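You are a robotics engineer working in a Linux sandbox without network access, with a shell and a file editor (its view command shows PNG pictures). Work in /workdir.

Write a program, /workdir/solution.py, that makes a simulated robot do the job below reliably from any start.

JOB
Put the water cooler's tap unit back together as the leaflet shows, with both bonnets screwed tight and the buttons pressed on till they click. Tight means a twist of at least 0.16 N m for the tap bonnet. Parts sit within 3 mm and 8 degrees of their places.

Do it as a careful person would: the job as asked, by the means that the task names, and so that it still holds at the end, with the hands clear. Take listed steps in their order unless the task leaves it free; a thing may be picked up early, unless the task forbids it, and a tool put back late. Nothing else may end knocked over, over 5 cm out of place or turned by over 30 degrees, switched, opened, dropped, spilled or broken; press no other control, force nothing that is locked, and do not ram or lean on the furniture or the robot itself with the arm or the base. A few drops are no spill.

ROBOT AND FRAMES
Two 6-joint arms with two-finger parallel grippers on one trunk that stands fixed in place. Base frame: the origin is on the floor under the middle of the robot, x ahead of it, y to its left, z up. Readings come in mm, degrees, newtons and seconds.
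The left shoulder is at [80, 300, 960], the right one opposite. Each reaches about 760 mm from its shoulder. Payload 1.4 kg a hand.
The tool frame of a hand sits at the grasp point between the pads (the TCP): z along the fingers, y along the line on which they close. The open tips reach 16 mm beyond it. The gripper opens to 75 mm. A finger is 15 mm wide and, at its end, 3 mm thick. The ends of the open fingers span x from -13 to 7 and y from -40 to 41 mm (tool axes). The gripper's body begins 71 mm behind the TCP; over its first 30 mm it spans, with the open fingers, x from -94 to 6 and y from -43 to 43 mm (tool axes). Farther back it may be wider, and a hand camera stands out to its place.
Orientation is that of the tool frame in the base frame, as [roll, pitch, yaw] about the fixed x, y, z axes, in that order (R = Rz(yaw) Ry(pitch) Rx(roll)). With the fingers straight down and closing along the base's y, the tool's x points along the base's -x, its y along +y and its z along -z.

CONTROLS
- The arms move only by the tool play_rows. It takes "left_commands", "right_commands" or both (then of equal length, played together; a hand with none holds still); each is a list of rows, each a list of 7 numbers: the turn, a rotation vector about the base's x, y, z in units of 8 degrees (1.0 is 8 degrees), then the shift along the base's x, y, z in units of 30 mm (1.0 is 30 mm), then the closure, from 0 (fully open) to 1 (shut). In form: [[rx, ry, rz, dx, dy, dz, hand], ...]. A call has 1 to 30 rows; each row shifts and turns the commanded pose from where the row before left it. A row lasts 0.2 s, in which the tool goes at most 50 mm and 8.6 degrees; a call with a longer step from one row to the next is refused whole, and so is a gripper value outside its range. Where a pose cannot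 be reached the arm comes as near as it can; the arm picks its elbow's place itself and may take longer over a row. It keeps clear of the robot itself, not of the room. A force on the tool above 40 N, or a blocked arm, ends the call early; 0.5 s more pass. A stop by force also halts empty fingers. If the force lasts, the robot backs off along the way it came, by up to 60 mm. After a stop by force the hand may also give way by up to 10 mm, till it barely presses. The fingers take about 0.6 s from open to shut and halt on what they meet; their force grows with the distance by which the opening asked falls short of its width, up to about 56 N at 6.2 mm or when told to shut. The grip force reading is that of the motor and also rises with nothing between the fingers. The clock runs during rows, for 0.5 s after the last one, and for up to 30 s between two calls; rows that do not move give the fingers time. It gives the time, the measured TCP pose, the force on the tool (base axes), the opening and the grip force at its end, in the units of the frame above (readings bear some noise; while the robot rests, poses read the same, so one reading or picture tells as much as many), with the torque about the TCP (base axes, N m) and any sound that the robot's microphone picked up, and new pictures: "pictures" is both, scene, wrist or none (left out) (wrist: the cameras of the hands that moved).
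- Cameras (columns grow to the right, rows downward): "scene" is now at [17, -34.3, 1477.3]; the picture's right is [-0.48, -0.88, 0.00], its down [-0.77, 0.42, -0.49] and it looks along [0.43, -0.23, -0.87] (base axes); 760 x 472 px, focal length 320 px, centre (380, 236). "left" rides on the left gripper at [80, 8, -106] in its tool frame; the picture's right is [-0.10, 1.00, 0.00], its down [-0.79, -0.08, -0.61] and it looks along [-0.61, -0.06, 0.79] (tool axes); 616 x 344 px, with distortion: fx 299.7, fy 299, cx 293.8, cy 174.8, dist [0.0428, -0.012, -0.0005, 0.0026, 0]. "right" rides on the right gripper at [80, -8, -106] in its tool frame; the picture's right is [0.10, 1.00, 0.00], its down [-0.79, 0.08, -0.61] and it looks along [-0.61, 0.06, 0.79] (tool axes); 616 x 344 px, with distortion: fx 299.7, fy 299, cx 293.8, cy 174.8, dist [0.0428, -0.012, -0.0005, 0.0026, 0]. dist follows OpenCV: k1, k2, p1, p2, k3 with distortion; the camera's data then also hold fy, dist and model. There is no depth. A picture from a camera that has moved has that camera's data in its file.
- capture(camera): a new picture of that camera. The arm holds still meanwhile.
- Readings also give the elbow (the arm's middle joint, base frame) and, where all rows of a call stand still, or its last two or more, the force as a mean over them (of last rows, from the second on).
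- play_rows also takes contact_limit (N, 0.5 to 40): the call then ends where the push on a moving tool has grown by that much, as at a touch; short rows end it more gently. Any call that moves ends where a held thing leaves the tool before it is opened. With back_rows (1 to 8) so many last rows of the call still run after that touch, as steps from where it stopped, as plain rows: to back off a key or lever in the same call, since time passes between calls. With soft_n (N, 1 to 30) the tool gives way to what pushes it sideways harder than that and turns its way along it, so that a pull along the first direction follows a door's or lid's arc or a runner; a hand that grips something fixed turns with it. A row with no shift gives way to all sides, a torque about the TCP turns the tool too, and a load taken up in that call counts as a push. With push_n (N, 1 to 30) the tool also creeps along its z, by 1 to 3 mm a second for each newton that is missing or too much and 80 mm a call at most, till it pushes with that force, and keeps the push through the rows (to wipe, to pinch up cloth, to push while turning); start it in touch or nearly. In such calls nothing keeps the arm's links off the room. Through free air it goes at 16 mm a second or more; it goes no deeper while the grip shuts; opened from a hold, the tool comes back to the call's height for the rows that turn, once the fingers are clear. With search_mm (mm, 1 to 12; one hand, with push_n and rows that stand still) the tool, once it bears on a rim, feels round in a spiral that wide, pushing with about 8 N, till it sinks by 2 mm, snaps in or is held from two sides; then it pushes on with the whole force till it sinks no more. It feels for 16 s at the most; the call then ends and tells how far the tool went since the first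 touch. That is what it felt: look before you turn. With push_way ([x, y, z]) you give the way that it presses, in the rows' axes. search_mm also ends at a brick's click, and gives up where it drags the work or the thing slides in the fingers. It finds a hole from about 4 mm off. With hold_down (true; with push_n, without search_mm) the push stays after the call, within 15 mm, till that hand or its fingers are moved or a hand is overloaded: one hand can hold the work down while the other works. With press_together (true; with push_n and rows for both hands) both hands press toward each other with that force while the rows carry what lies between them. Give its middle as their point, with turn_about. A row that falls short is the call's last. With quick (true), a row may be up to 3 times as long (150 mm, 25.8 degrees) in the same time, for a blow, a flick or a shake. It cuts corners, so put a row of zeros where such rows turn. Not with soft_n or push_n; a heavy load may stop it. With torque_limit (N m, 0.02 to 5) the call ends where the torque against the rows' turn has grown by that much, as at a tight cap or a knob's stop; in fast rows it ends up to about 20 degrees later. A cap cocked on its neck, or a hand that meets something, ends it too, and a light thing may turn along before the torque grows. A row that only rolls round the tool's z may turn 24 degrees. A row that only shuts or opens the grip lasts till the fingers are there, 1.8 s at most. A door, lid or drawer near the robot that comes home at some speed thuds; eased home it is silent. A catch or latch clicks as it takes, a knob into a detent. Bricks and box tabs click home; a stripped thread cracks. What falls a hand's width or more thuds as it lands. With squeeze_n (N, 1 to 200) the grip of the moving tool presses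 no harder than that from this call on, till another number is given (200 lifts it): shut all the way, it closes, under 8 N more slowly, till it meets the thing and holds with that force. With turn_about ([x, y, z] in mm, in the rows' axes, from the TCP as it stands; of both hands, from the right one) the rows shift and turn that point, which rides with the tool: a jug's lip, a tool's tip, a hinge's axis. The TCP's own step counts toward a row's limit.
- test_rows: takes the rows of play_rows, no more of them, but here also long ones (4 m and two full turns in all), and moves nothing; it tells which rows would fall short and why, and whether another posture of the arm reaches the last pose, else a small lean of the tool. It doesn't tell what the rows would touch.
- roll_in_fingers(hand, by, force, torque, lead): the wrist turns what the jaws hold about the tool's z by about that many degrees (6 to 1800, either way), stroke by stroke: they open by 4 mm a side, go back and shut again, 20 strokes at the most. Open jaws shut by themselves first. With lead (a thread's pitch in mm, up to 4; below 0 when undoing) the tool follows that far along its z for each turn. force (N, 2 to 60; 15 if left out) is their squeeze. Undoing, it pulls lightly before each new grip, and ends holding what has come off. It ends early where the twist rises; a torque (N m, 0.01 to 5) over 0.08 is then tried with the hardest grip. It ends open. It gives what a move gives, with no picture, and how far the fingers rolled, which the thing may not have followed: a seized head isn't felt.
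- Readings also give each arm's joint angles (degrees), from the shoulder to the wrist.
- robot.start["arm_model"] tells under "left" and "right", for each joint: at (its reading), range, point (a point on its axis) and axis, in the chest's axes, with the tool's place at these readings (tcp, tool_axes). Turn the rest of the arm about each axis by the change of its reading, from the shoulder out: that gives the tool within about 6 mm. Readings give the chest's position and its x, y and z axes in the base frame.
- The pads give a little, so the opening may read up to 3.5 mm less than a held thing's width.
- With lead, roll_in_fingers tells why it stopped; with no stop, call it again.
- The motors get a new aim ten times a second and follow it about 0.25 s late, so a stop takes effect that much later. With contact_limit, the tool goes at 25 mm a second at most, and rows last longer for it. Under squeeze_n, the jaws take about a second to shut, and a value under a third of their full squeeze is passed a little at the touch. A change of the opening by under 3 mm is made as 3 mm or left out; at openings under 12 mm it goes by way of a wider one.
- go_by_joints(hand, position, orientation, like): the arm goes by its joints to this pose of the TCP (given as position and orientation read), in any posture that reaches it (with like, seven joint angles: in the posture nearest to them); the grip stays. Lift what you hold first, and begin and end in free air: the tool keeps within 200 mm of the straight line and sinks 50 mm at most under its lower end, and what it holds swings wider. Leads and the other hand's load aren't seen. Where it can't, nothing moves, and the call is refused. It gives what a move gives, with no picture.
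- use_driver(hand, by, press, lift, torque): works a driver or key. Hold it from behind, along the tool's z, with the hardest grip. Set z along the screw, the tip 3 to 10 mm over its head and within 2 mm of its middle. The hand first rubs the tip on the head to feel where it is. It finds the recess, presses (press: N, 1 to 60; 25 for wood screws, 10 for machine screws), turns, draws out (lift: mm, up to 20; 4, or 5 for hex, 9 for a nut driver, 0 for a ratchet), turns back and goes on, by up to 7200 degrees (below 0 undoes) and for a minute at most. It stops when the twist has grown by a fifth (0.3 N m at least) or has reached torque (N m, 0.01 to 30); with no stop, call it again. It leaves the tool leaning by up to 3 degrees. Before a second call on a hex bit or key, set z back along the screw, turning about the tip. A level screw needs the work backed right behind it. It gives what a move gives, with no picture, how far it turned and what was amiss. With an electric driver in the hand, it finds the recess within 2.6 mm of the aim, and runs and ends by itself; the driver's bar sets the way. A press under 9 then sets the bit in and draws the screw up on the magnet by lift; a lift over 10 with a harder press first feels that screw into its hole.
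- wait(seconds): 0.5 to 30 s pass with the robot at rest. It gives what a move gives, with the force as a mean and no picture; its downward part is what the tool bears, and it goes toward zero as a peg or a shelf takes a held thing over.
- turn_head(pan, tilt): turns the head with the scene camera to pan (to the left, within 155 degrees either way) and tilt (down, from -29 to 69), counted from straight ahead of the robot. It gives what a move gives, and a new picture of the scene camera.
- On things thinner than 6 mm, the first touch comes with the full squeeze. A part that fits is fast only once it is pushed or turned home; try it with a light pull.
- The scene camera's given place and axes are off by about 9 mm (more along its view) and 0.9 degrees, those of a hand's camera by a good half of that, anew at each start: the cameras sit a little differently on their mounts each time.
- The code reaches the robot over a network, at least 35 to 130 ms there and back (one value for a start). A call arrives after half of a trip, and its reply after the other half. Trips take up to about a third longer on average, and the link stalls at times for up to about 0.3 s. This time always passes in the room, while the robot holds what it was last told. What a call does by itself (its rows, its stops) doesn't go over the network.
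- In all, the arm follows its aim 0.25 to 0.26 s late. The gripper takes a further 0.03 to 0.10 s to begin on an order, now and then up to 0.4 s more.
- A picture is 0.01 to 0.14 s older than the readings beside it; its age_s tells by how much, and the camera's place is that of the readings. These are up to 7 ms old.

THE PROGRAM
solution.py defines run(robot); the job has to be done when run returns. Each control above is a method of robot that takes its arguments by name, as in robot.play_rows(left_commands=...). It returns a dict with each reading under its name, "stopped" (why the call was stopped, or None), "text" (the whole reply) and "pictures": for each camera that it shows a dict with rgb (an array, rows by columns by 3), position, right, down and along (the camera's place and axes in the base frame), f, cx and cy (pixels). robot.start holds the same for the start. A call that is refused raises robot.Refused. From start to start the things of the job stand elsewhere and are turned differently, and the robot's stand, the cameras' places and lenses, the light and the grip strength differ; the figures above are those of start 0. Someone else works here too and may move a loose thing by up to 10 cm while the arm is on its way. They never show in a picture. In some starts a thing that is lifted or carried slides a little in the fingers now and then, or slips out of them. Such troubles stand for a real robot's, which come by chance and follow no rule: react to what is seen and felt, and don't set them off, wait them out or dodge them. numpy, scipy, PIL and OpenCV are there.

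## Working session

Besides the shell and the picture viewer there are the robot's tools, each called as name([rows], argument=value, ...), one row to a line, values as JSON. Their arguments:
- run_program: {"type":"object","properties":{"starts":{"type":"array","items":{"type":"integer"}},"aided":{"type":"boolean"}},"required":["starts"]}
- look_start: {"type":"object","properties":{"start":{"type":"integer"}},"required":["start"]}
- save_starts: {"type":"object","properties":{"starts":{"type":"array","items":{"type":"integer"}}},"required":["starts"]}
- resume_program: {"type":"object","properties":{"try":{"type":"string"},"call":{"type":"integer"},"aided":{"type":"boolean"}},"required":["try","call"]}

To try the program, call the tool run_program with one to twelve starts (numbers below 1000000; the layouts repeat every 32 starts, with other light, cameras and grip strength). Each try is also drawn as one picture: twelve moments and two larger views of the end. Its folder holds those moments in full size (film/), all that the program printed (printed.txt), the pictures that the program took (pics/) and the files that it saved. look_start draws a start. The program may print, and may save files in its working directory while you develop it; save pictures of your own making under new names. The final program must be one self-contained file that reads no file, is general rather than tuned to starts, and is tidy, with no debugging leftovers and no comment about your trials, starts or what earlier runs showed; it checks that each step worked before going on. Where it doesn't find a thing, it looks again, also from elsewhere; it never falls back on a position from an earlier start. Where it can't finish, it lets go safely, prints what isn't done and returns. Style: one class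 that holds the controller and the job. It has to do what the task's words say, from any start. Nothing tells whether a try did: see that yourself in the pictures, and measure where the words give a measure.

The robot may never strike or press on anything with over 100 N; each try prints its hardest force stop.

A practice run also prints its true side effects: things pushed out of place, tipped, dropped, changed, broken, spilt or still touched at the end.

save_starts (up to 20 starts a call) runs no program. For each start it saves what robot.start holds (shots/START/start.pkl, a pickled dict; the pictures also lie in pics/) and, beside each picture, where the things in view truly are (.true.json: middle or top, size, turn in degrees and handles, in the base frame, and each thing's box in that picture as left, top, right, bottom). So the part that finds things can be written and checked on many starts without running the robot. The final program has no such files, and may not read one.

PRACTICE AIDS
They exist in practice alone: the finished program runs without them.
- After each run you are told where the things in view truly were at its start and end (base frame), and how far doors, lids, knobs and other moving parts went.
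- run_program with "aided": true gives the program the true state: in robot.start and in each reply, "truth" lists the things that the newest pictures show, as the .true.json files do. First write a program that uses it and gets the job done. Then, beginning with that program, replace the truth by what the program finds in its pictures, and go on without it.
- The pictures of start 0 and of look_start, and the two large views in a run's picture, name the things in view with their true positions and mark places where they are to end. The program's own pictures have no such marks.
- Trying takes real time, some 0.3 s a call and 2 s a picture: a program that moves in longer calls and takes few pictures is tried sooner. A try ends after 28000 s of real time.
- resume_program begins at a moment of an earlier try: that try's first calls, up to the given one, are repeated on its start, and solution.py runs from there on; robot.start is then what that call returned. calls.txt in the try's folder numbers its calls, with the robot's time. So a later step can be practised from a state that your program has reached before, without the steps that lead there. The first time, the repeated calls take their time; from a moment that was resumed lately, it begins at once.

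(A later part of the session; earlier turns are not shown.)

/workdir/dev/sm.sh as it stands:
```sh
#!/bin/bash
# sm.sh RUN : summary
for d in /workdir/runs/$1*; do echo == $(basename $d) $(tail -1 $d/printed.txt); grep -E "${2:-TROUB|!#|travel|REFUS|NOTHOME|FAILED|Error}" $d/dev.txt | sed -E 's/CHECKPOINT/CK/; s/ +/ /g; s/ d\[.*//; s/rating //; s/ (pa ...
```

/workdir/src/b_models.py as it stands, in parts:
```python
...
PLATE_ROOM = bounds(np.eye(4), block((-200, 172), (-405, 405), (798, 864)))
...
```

run_program(starts=[19,21,22,77,89,71,97,20], aided=true)

```text
start 19: the program ran to its end; ended at 614 s after 308 calls; force stops 0; side effects: none; picture: runs/041_start19/film.png
truly, at the start (base frame, mm): tap seal middle [281.0, 261.0, 751.0], turned 62.0 degrees; tap plunger middle [396.0, 195.0, 766.0], turned -128.0 degrees; tap spring middle [427.0, -149.0, 748.0], turned 22.0 degrees; tap seal middle [415.0, -362.0, 751.0], turned -81.0 degrees; tap plunger middle [410.0, -201.0, 747.0], turned -165.0 degrees; tap spring middle [327.0, -178.0, 748.0], turned -71.0 degrees; drip pan middle [242.0, 136.0, 752.0], turned -20.0 degrees; drip float middle [240.0, 3.0, 752.0], turned -60.0 degrees; drip grille middle [235.0, -125.0, 755.0], turned -90.0 degrees; tap bonnet middle [386.0, 316.0, 757.0], turned 65.0 degrees; blue tap button middle [411.0, 141.0, 748.0], turned -1.0 degrees; tap bonnet middle [323.0, -388.0, 757.0], turned -108.0 degrees; grey tap button middle [466.0, -241.0, 748.0], turned 126.0 degrees; cooler tap unit middle [410.0, -20.0, 829.0], turned -90.0 degrees; tap unit leaflet middle [594.0, -20.0, 973.0], turned -90.0 degrees; yellow plug middle [239.0, 477.0, 745.0], turned -90.0 degrees
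truly, at the end (base frame, mm): tap seal middle [281.0, 261.0, 751.0], turned 62.0 degrees; tap plunger middle [396.0, 195.0, 766.0], turned -128.0 degrees; tap spring middle [427.0, -149.0, 748.0], turned 22.0 degrees; tap seal middle [415.0, -362.0, 751.0], turned -81.0 degrees; tap plunger middle [410.0, -201.0, 747.0], turned -165.0 degrees; tap spring middle [327.0, -178.0, 748.0], turned -71.0 degrees; drip pan middle [392.0, -21.0, 764.0], turned 90.0 degrees; drip float middle [392.0, -22.0, 768.0], turned 29.0 degrees; drip grille middle [392.0, -21.0, 775.0], turned -90.0 degrees; tap bonnet middle [386.0, 316.0, 757.0], turned 65.0 degrees; blue tap button middle [411.0, 141.0, 748.0], turned -1.0 degrees; tap bonnet middle [323.0, -388.0, 757.0], turned -108.0 degrees; grey tap button middle [466.0, -241.0, 748.0], turned 126.0 degrees; cup tube middle [258.0, -515.0, 805.0], turned -90.0 degrees; cup tube middle [402.0, -515.0, 805.0], turned -90.0 degrees; yellow plug middle [239.0, 477.0, 745.0], turned -90.0 degrees
Trouble: the way with the grille is blocked
The tap unit is assembled.
calls 308 cpu 82

start 21: the program ran to its end; ended at 595 s after 284 calls; force stops 0; side effects: none; picture: runs/041_start21/film.png
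truly, at the start (base frame, mm): tap seal middle [497.0, 86.0, 751.0], turned 45.0 degrees; tap plunger middle [614.0, 67.0, 766.0], turned -125.0 degrees; tap spring middle [441.0, 185.0, 748.0], turned 100.0 degrees; tap seal middle [413.0, -490.0, 751.0], turned -63.0 degrees; tap plunger middle [411.0, -426.0, 766.0], turned -23.0 degrees; tap spring middle [462.0, -481.0, 748.0], turned -13.0 degrees; drip pan middle [399.0, 59.0, 752.0], turned -102.0 degrees; drip float middle [574.0, -441.0, 752.0], turned -116.0 degrees; drip grille middle [385.0, -225.0, 755.0], turned -90.0 degrees; tap bonnet middle [489.0, 187.0, 757.0], turned -85.0 degrees; blue tap button middle [569.0, 231.0, 748.0], turned 115.0 degrees; tap bonnet middle [612.0, -354.0, 757.0], turned -141.0 degrees; grey tap button middle [486.0, -531.0, 748.0], turned 81.0 degrees; yellow plug middle [389.0, 377.0, 745.0], turned -90.0 degrees; yellow lead middle [268.0, 425.0, 743.0]; cup tube middle [408.0, -615.0, 805.0], turned -90.0 degrees
truly, at the end (base frame, mm): tap seal middle [497.0, 86.0, 751.0], turned 45.0 degrees; tap plunger middle [614.0, 67.0, 766.0], turned -125.0 degrees; tap spring middle [441.0, 185.0, 748.0], turned 100.0 degrees; tap seal middle [413.0, -490.0, 751.0], turned -63.0 degrees; tap plunger middle [411.0, -426.0, 766.0], turned -23.0 degrees; tap spring middle [462.0, -481.0, 748.0], turned -13.0 degrees; drip pan middle [542.0, -120.0, 764.0], turned -90.0 degrees; drip float middle [542.0, -120.0, 768.0], turned -96.0 degrees; drip grille middle [542.0, -120.0, 775.0], turned 90.0 degrees; tap bonnet middle [489.0, 187.0, 757.0], turned -85.0 degrees; blue tap button middle [569.0, 231.0, 748.0], turned 115.0 degrees; tap bonnet middle [612.0, -354.0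, 757.0], turned -141.0 degrees; grey tap button middle [486.0, -531.0, 748.0], turned 81.0 degrees; cup tube middle [408.0, -615.0, 805.0], turned -90.0 degrees; yellow lead middle [268.0, 425.0, 743.0]; yellow plug middle [389.0, 473.0, 745.0], turned -90.0 degrees
The tap unit is assembled.
calls 284 cpu 90

start 22: the program ran to its end; ended at 488 s after 278 calls; force stops 0; side effects: none; picture: runs/041_start22/film.png
truly, at the start (base frame, mm): tap seal middle [263.0, 0.0, 751.0], turned -98.0 degrees; tap plunger middle [405.0, 268.0, 766.0], turned 24.0 degrees; tap spring middle [428.0, 199.0, 748.0], turned -72.0 degrees; tap seal middle [321.0, -326.0, 751.0], turned -157.0 degrees; tap plunger middle [487.0, -292.0, 766.0], turned 92.0 degrees; tap spring middle [200.0, -282.0, 748.0], turned -138.0 degrees; drip pan middle [273.0, 116.0, 752.0], turned -107.0 degrees; drip float middle [186.0, 68.0, 752.0], turned 81.0 degrees; drip grille middle [235.0, -125.0, 755.0], turned -90.0 degrees; tap bonnet middle [555.0, 290.0, 757.0], turned -71.0 degrees; blue tap button middle [418.0, -172.0, 748.0], turned 106.0 degrees; tap bonnet middle [407.0, -314.0, 757.0], turned 173.0 degrees; grey tap button middle [466.0, -157.0, 748.0], turned -8.0 degrees; cooler tap unit middle [410.0, -20.0, 829.0], turned -90.0 degrees; tap unit leaflet middle [594.0, -20.0, 973.0], turned -90.0 degrees
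truly, at the end (base frame, mm): tap seal middle [263.0, 0.0, 751.0], turned -98.0 degrees; tap plunger middle [405.0, 268.0, 766.0], turned 24.0 degrees; tap spring middle [428.0, 199.0, 748.0], turned -72.0 degrees; tap seal middle [321.0, -326.0, 751.0], turned -157.0 degrees; tap plunger middle [487.0, -292.0, 766.0], turned 92.0 degrees; tap spring middle [200.0, -282.0, 748.0], turned -138.0 degrees; drip pan middle [392.0, -21.0, 764.0], turned -90.0 degrees; drip float middle [393.0, -20.0, 768.0], turned 170.0 degrees; drip grille middle [392.0, -21.0, 775.0], turned 91.0 degrees; tap bonnet middle [555.0, 290.0, 757.0], turned -71.0 degrees; blue tap button middle [418.0, -172.0, 748.0], turned 106.0 degrees; tap bonnet middle [407.0, -314.0, 757.0], turned 173.0 degrees; grey tap button middle [466.0, -157.0, 748.0], turned -8.0 degrees; cup tube middle [258.0, -515.0, 805.0], turned -90.0 degrees; cup tube middle [402.0, -515.0, 805.0], turned -90.0 degrees; yellow plug middle [239.0, 477.0, 745.0], turned -90.0 degrees
The tap unit is assembled.
calls 278 cpu 70

start 77: the program ran to its end; ended at 462 s after 268 calls; force stops 0; side effects: none; picture: runs/041_start77/film.png
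truly, at the start (base frame, mm): tap seal middle [294.0, 161.0, 751.0], turned 107.0 degrees; tap plunger middle [340.0, 359.0, 766.0], turned -88.0 degrees; tap spring middle [313.0, 201.0, 748.0], turned 58.0 degrees; tap seal middle [384.0, -110.0, 751.0], turned -95.0 degrees; tap plunger middle [318.0, -293.0, 766.0], turned 20.0 degrees; tap spring middle [331.0, -203.0, 748.0], turned -22.0 degrees; drip pan middle [231.0, 274.0, 752.0], turned -85.0 degrees; drip float middle [331.0, -118.0, 752.0], turned 54.0 degrees; drip grille middle [235.0, -75.0, 755.0], turned -90.0 degrees; tap bonnet middle [270.0, 88.0, 757.0], turned -161.0 degrees; blue tap button middle [412.0, 292.0, 748.0], turned -41.0 degrees; tap bonnet middle [507.0, -367.0, 757.0], turned 96.0 degrees; grey tap button middle [265.0, -206.0, 748.0], turned -19.0 degrees; cooler tap unit middle [410.0, 30.0, 829.0], turned -90.0 degrees; tap unit leaflet middle [594.0, 30.0, 973.0], turned -90.0 degrees; cup tube middle [258.0, -465.0, 805.0], turned -90.0 degrees
truly, at the end (base frame, mm): tap seal middle [294.0, 161.0, 751.0], turned 107.0 degrees; tap plunger middle [340.0, 359.0, 766.0], turned -88.0 degrees; tap spring middle [313.0, 201.0, 748.0], turned 58.0 degrees; tap seal middle [384.0, -110.0, 751.0], turned -95.0 degrees; tap plunger middle [318.0, -293.0, 766.0], turned 20.0 degrees; tap spring middle [331.0, -203.0, 748.0], turned -22.0 degrees; drip pan middle [392.0, 29.0, 764.0], turned -90.0 degrees; drip float middle [391.0, 30.0, 768.0], turned 74.0 degrees; drip grille middle [391.0, 29.0, 775.0], turned -90.0 degrees; tap bonnet middle [270.0, 88.0, 757.0], turned -161.0 degrees; blue tap button middle [412.0, 292.0, 748.0], turned -41.0 degrees; tap bonnet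 middle [507.0, -367.0, 757.0], turned 96.0 degrees; grey tap button middle [265.0, -206.0, 748.0], turned -19.0 degrees; cup tube middle [258.0, -465.0, 805.0], turned -90.0 degrees; cup tube middle [402.0, -465.0, 805.0], turned -90.0 degrees; yellow plug middle [239.0, 527.0, 745.0], turned -90.0 degrees
The tap unit is assembled.
calls 268 cpu 67

start 89: the program ran to its end; ended at 573 s after 295 calls; force stops 0; side effects: none; picture: runs/041_start89/film.png
truly, at the start (base frame, mm): tap seal middle [314.0, 181.0, 751.0], turned -154.0 degrees; tap spring middle [429.0, 167.0, 748.0], turned 76.0 degrees; tap seal middle [412.0, -199.0, 751.0], turned -97.0 degrees; tap plunger middle [342.0, -187.0, 766.0], turned -101.0 degrees; tap spring middle [601.0, -125.0, 748.0], turned 160.0 degrees; drip pan middle [374.0, 160.0, 752.0], turned -91.0 degrees; drip float middle [458.0, -44.0, 752.0], turned 80.0 degrees; drip grille middle [385.0, -75.0, 755.0], turned -90.0 degrees; tap bonnet middle [512.0, 234.0, 763.0], turned 4.0 degrees; blue tap button middle [620.0, 190.0, 748.0], turned -113.0 degrees; tap bonnet middle [469.0, -287.0, 757.0], turned 156.0 degrees; grey tap button middle [494.0, -172.0, 748.0], turned -167.0 degrees; cup tube middle [408.0, -465.0, 805.0], turned -90.0 degrees; cup tube middle [552.0, -465.0, 805.0], turned -90.0 degrees; cooler tap unit middle [560.0, 30.0, 829.0], turned -90.0 degrees; top plate middle [395.0, -750.0, 761.0], turned -90.0 degrees
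truly, at the end (base frame, mm): tap seal middle [314.0, 181.0, 751.0], turned -154.0 degrees; tap plunger middle [552.0, 312.0, 766.0], turned 22.0 degrees; tap spring middle [429.0, 167.0, 748.0], turned 76.0 degrees; tap seal middle [412.0, -199.0, 751.0], turned -97.0 degrees; tap plunger middle [342.0, -187.0, 766.0], turned -101.0 degrees; tap spring middle [601.0, -125.0, 748.0], turned 160.0 degrees; drip pan middle [542.0, 31.0, 764.0], turned -90.0 degrees; drip float middle [543.0, 31.0, 768.0], turned 101.0 degrees; drip grille middle [542.0, 31.0, 775.0], turned 90.0 degrees; tap bonnet middle [512.0, 234.0, 763.0], turned 4.0 degrees; blue tap button middle [620.0, 190.0, 748.0], turned -113.0 degrees; tap bonnet middle [469.0, -287.0, 757.0], turned 156.0 degrees; grey tap button middle [494.0, -172.0, 748.0], turned -167.0 degrees; cup tube middle [408.0, -465.0, 805.0], turned -90.0 degrees; yellow plug middle [389.0, 527.0, 745.0], turned -90.0 degrees; yellow lead middle [268.0, 575.0, 743.0]
Trouble: the pan has moved
Trouble: the pan has moved
The tap unit is assembled.
calls 295 cpu 78

start 71: the program ran to its end; ended at 456 s after 248 calls; force stops 0; side effects: none; picture: runs/041_start71/film.png
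truly, at the start (base frame, mm): tap seal middle [282.0, 137.0, 751.0], turned -93.0 degrees; tap plunger middle [284.0, 66.0, 766.0], turned -11.0 degrees; tap spring middle [308.0, 2.0, 748.0], turned 158.0 degrees; tap seal middle [258.0, -328.0, 751.0], turned 96.0 degrees; tap plunger middle [472.0, -152.0, 766.0], turned 60.0 degrees; tap spring middle [380.0, -349.0, 748.0], turned 129.0 degrees; drip pan middle [208.0, 64.0, 752.0], turned -85.0 degrees; drip float middle [306.0, -385.0, 752.0], turned 165.0 degrees; drip grille middle [236.0, -125.0, 755.0], turned -87.0 degrees; tap bonnet middle [390.0, 302.0, 757.0], turned -164.0 degrees; blue tap button middle [314.0, 239.0, 748.0], turned -27.0 degrees; tap bonnet middle [526.0, -268.0, 757.0], turned -66.0 degrees; grey tap button middle [424.0, -277.0, 748.0], turned 78.0 degrees; cooler tap unit middle [410.0, -20.0, 829.0], turned -90.0 degrees; tap unit leaflet middle [594.0, -20.0, 973.0], turned -90.0 degrees
truly, at the end (base frame, mm): tap seal middle [282.0, 137.0, 751.0], turned -93.0 degrees; tap plunger middle [284.0, 66.0, 766.0], turned -11.0 degrees; tap spring middle [308.0, 2.0, 748.0], turned 158.0 degrees; tap seal middle [258.0, -328.0, 751.0], turned 96.0 degrees; tap plunger middle [472.0, -152.0, 766.0], turned 60.0 degrees; tap spring middle [380.0, -349.0, 748.0], turned 129.0 degrees; drip pan middle [392.0, -21.0, 764.0], turned -90.0 degrees; drip float middle [392.0, -21.0, 768.0], turned -114.0 degrees; drip grille middle [392.0, -20.0, 775.0], turned -90.0 degrees; tap bonnet middle [390.0, 302.0, 757.0], turned -164.0 degrees; blue tap button middle [314.0, 239.0, 748.0], turned -27.0 degrees; tap bonnet middle [526.0, -268.0, 757.0], turned -66.0 degrees; grey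 tap button middle [424.0, -277.0, 748.0], turned 78.0 degrees; cup tube middle [258.0, -515.0, 805.0], turned -90.0 degrees; cup tube middle [402.0, -515.0, 805.0], turned -90.0 degrees; yellow plug middle [239.0, 477.0, 745.0], turned -90.0 degrees
The tap unit is assembled.
calls 248 cpu 56

start 97: the program ran to its end; ended at 435 s after 252 calls; force stops 0; side effects: none; picture: runs/041_start97/film.png
truly, at the start (base frame, mm): tap seal middle [380.0, 424.0, 751.0], turned 175.0 degrees; tap spring middle [532.0, 279.0, 748.0], turned 2.0 degrees; tap seal middle [324.0, -239.0, 751.0], turned -135.0 degrees; tap plunger middle [671.0, -160.0, 766.0], turned 167.0 degrees; tap spring middle [535.0, -182.0, 748.0], turned -5.0 degrees; drip pan middle [356.0, 292.0, 752.0], turned -78.0 degrees; drip float middle [441.0, -231.0, 752.0], turned 90.0 degrees; drip grille middle [335.0, -25.0, 755.0], turned -90.0 degrees; tap bonnet middle [447.0, 223.0, 757.0], turned -24.0 degrees; blue tap button middle [360.0, 113.0, 748.0], turned 7.0 degrees; tap bonnet middle [415.0, -88.0, 757.0], turned -22.0 degrees; grey tap button middle [392.0, -300.0, 748.0], turned -173.0 degrees; cup tube middle [358.0, -415.0, 805.0], turned -90.0 degrees; cup tube middle [502.0, -415.0, 805.0], turned -90.0 degrees; cooler tap unit middle [510.0, 80.0, 829.0], turned -90.0 degrees; tap unit leaflet middle [694.0, 80.0, 973.0], turned -90.0 degrees
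truly, at the end (base frame, mm): tap seal middle [380.0, 424.0, 751.0], turned 175.0 degrees; tap plunger middle [518.0, 363.0, 766.0], turned 170.0 degrees; tap spring middle [532.0, 279.0, 748.0], turned 2.0 degrees; tap seal middle [324.0, -239.0, 751.0], turned -135.0 degrees; tap plunger middle [671.0, -160.0, 766.0], turned 167.0 degrees; tap spring middle [535.0, -182.0, 748.0], turned -5.0 degrees; drip pan middle [492.0, 80.0, 764.0], turned -90.0 degrees; drip float middle [492.0, 80.0, 768.0], turned 130.0 degrees; drip grille middle [492.0, 80.0, 775.0], turned -90.0 degrees; tap bonnet middle [447.0, 223.0, 757.0], turned -24.0 degrees; blue tap button middle [360.0, 113.0, 748.0], turned 7.0 degrees; tap bonnet middle [415.0, -88.0, 757.0], turned -22.0 degrees; grey tap button middle [392.0, -300.0, 748.0], turned -173.0 degrees; cup tube middle [358.0, -415.0, 805.0], turned -90.0 degrees; yellow plug middle [339.0, 577.0, 745.0], turned -90.0 degrees; cup tube middle [502.0, -415.0, 805.0], turned -90.0 degrees
The tap unit is assembled.
calls 252 cpu 52

start 20: the program ran to its end; ended at 541 s after 303 calls; force stops 0; side effects: none; picture: runs/041_start20/film.png
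truly, at the start (base frame, mm): tap seal middle [250.0, 359.0, 751.0], turned -89.0 degrees; tap plunger middle [511.0, 329.0, 766.0], turned 29.0 degrees; tap spring middle [313.0, 397.0, 748.0], turned -170.0 degrees; tap seal middle [364.0, -65.0, 751.0], turned 123.0 degrees; tap plunger middle [229.0, -104.0, 766.0], turned -120.0 degrees; tap spring middle [484.0, -92.0, 748.0], turned 11.0 degrees; drip pan middle [321.0, 211.0, 752.0], turned -90.0 degrees; drip float middle [391.0, -293.0, 752.0], turned -39.0 degrees; drip grille middle [285.0, -25.0, 755.0], turned -90.0 degrees; tap bonnet middle [434.0, 291.0, 757.0], turned -80.0 degrees; blue tap button middle [317.0, 341.0, 748.0], turned 84.0 degrees; tap bonnet middle [343.0, -186.0, 757.0], turned 49.0 degrees; grey tap button middle [243.0, -158.0, 748.0], turned 126.0 degrees; cup tube middle [452.0, -415.0, 805.0], turned -90.0 degrees; cup tube middle [308.0, -415.0, 805.0], turned -90.0 degrees; cooler tap unit middle [460.0, 80.0, 829.0], turned -90.0 degrees
truly, at the end (base frame, mm): tap seal middle [250.0, 359.0, 751.0], turned -89.0 degrees; tap plunger middle [511.0, 329.0, 766.0], turned 29.0 degrees; tap spring middle [313.0, 397.0, 748.0], turned -170.0 degrees; tap seal middle [364.0, -65.0, 751.0], turned 123.0 degrees; tap plunger middle [229.0, -104.0, 766.0], turned -120.0 degrees; tap spring middle [484.0, -92.0, 748.0], turned 11.0 degrees; drip pan middle [442.0, 79.0, 764.0], turned 90.0 degrees; drip float middle [442.0, 80.0, 768.0], turned 2.0 degrees; drip grille middle [442.0, 79.0, 775.0], turned -90.0 degrees; tap bonnet middle [434.0, 291.0, 757.0], turned -80.0 degrees; blue tap button middle [317.0, 341.0, 748.0], turned 84.0 degrees; tap bonnet middle [343.0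, -186.0, 757.0], turned 49.0 degrees; grey tap button middle [243.0, -158.0, 748.0], turned 126.0 degrees; cup tube middle [308.0, -415.0, 805.0], turned -90.0 degrees; cup tube middle [452.0, -415.0, 805.0], turned -90.0 degrees; yellow plug middle [289.0, 577.0, 745.0], turned -90.0 degrees
Trouble: the pan has moved
Trouble: the pan has moved
The tap unit is assembled.
calls 303 cpu 71
```

```bash
cd /workdir && bash dev/sm.sh 041 "TROUB|!#|travel|REFUS|HOME (pan|gri)|NOTHOME|FAILED|Error|PLAN (grille|drag)"
```

```text
== 041_start19 calls 308 cpu 82
 travel right 22 NONE [359.6 41.4 807.5] 8s
 travel right 11 4 [359.6 41.4 807.5] 3s
 HOME pan behind [-0.9 0.2] above [2.1 2.7] 
 PLAN grille 0 right grasp 21 lean -20 12.9 to [-2. 0. 40.9] [-0.4 0. 0.9] 2s
 TROUBLE #199 the way with the grille is blocked
 PLAN grille None right grasp 31 lean 0 17.8 to [-140. -260. 0.] [0. 0. 1.] 5s
 PLAN grille 0 right grasp 30 lean -20 9.8 to [-0.8 0. 37.1] [-0.2 -0. 1. ] 1s
 HOME grille behind [ 1.1 -0.2] above [1.2 1.5]
== 041_start20 calls 303 cpu 71
 TROUBLE #44 the pan has moved
 TROUBLE #50 the pan has moved
 NOTHOME pan behind [2.4 3.9] above [1.3 1.7] 
 HOME pan behind [0.9 1.3] above [0.7 1. ] 
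 PLAN grille None right grasp 23 lean 20 24.2 to [-160. 60. 0.] [0. 0. 1.] 1s
 PLAN grille 0 left grasp 21 lean -20 16.7 to [-1.2 -0. 38.8] [-0.3 -0. 1. ] 1s
 HOME grille behind [ 0.3 -0.2] above [1. 1.9]
== 041_start21 calls 284 cpu 90
 HOME pan behind [-1. -0.6] above [ 0.1 -0.2] 
 PLAN grille 0 right grasp 30 lean -20 17.2 to [-1.2 0. 38.8] [-0.3 -0. 1. ] 1s
 HOME grille behind [0.2 0.2] above [3. 3.2]
== 041_start22 calls 278 cpu 70
 HOME pan behind [-0.3 -0.3] above [1.7 3.1] 
 !#126 stopped in row 1 (left hand): the held thing left the tool; the commanded pose is now the measured one
 PLAN grille 0 right grasp 30 lean -20 13.2 to [-1.2 -0. 38.8] [-0.3 -0. 1. ] 1s
 HOME grille behind [2.2 0.7] above [1.9 3.4]
== 041_start71 calls 248 cpu 56
 NOTHOME pan behind [ 0.1 -0.3] above [5.5 3.8] 
 HOME pan behind [ 0. -0.7] above [1.7 1.8] 
 PLAN grille 0 right grasp 29 lean -35 11.7 to [-1.2 0. 38.8] [-0.3 0. 1. ] 1s
 HOME grille behind [2.1 0.7] above [1.6 2. ]
== 041_start77 calls 268 cpu 67
 HOME pan behind [-0.2 1.2] above [ 0.9 -0.7] 
 PLAN grille 0 right grasp 29 lean -35 6.4 to [-1.2 0. 38.8] [-0.3 -0. 1. ] 3s
 NOTHOME grille behind [4.9 2.9] above [1.7 2.8]
 HOME grille behind [1.8 1.5] above [2.4 2.2]
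== 041_start89 calls 295 cpu 78
 TROUBLE #81 the pan has moved
 TROUBLE #87 the pan has moved
 HOME pan behind [ 0.4 -0.9] above [-0.7 -0.2] 
 PLAN grille None left grasp 23 lean 20 23.4 to [-160. 300. 0.] [0. 0. 1.] 2s
 PLAN grille 0 left grasp 30 lean -20 15.4 to [-1.2 0. 38.8] [-0.3 0. 1. ] 1s
 HOME grille behind [1.5 2.7] above [1.1 1.1]
== 041_start97 calls 252 cpu 52
 HOME pan behind [-0.7 -0.3] above [-0.9 0.6] 
 PLAN grille None left grasp 22 lean 0 23.6 to [-180. 220. 0.] [0. 0. 1.] 1s
 PLAN grille 0 left grasp 30 lean -20 17.1 to [-1.2 0. 38.8] [-0.3 0. 1. ] 1s
 HOME grille behind [-0.2 3. ] above [1.5 1.3]
```

```bash
cd /workdir && ls && ls src dev && wc -l src/*.py && cp -r src /tmp/src_041
```

```text
all_starts.txt
dev
pics
runs
shots
solution.py
src
start0
tools_list.py
dev:
ba.py
ba2.py
base0.py
base1.py
build.py
bundle.py
calls.py
det.py
ed.py
edg.py
falls.py
gcheck.py
joints.py
kin.py
lagdata.py
lagkf.py
lags.py
lash.py
lash2.py
layouts.py
lg.sh
lib.py
mont.py
om.py
panfit.py
panfit2.py
rel.py
room.py
selfgrip.py
sfm.py
sm.sh
smoke.py
stuck.py
surv.py
trays.py
why.py
x_dev.py
x_e1.py
x_e2.py
x_e3.py
x_e4.py
x_e5.py
x_grip.py
x_run.py
x_settle.py

src:
a_geom.py
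b_models.py
b_models_dev.py
c_see.py
d_move.py
e_find.py
e_plan.py
f_job.py
   352 src/a_geom.py
   230 src/b_models.py
    74 src/b_models_dev.py
   285 src/c_see.py
   280 src/d_move.py
   157 src/e_find.py
   224 src/e_plan.py
   676 src/f_job.py
  2278 total
```

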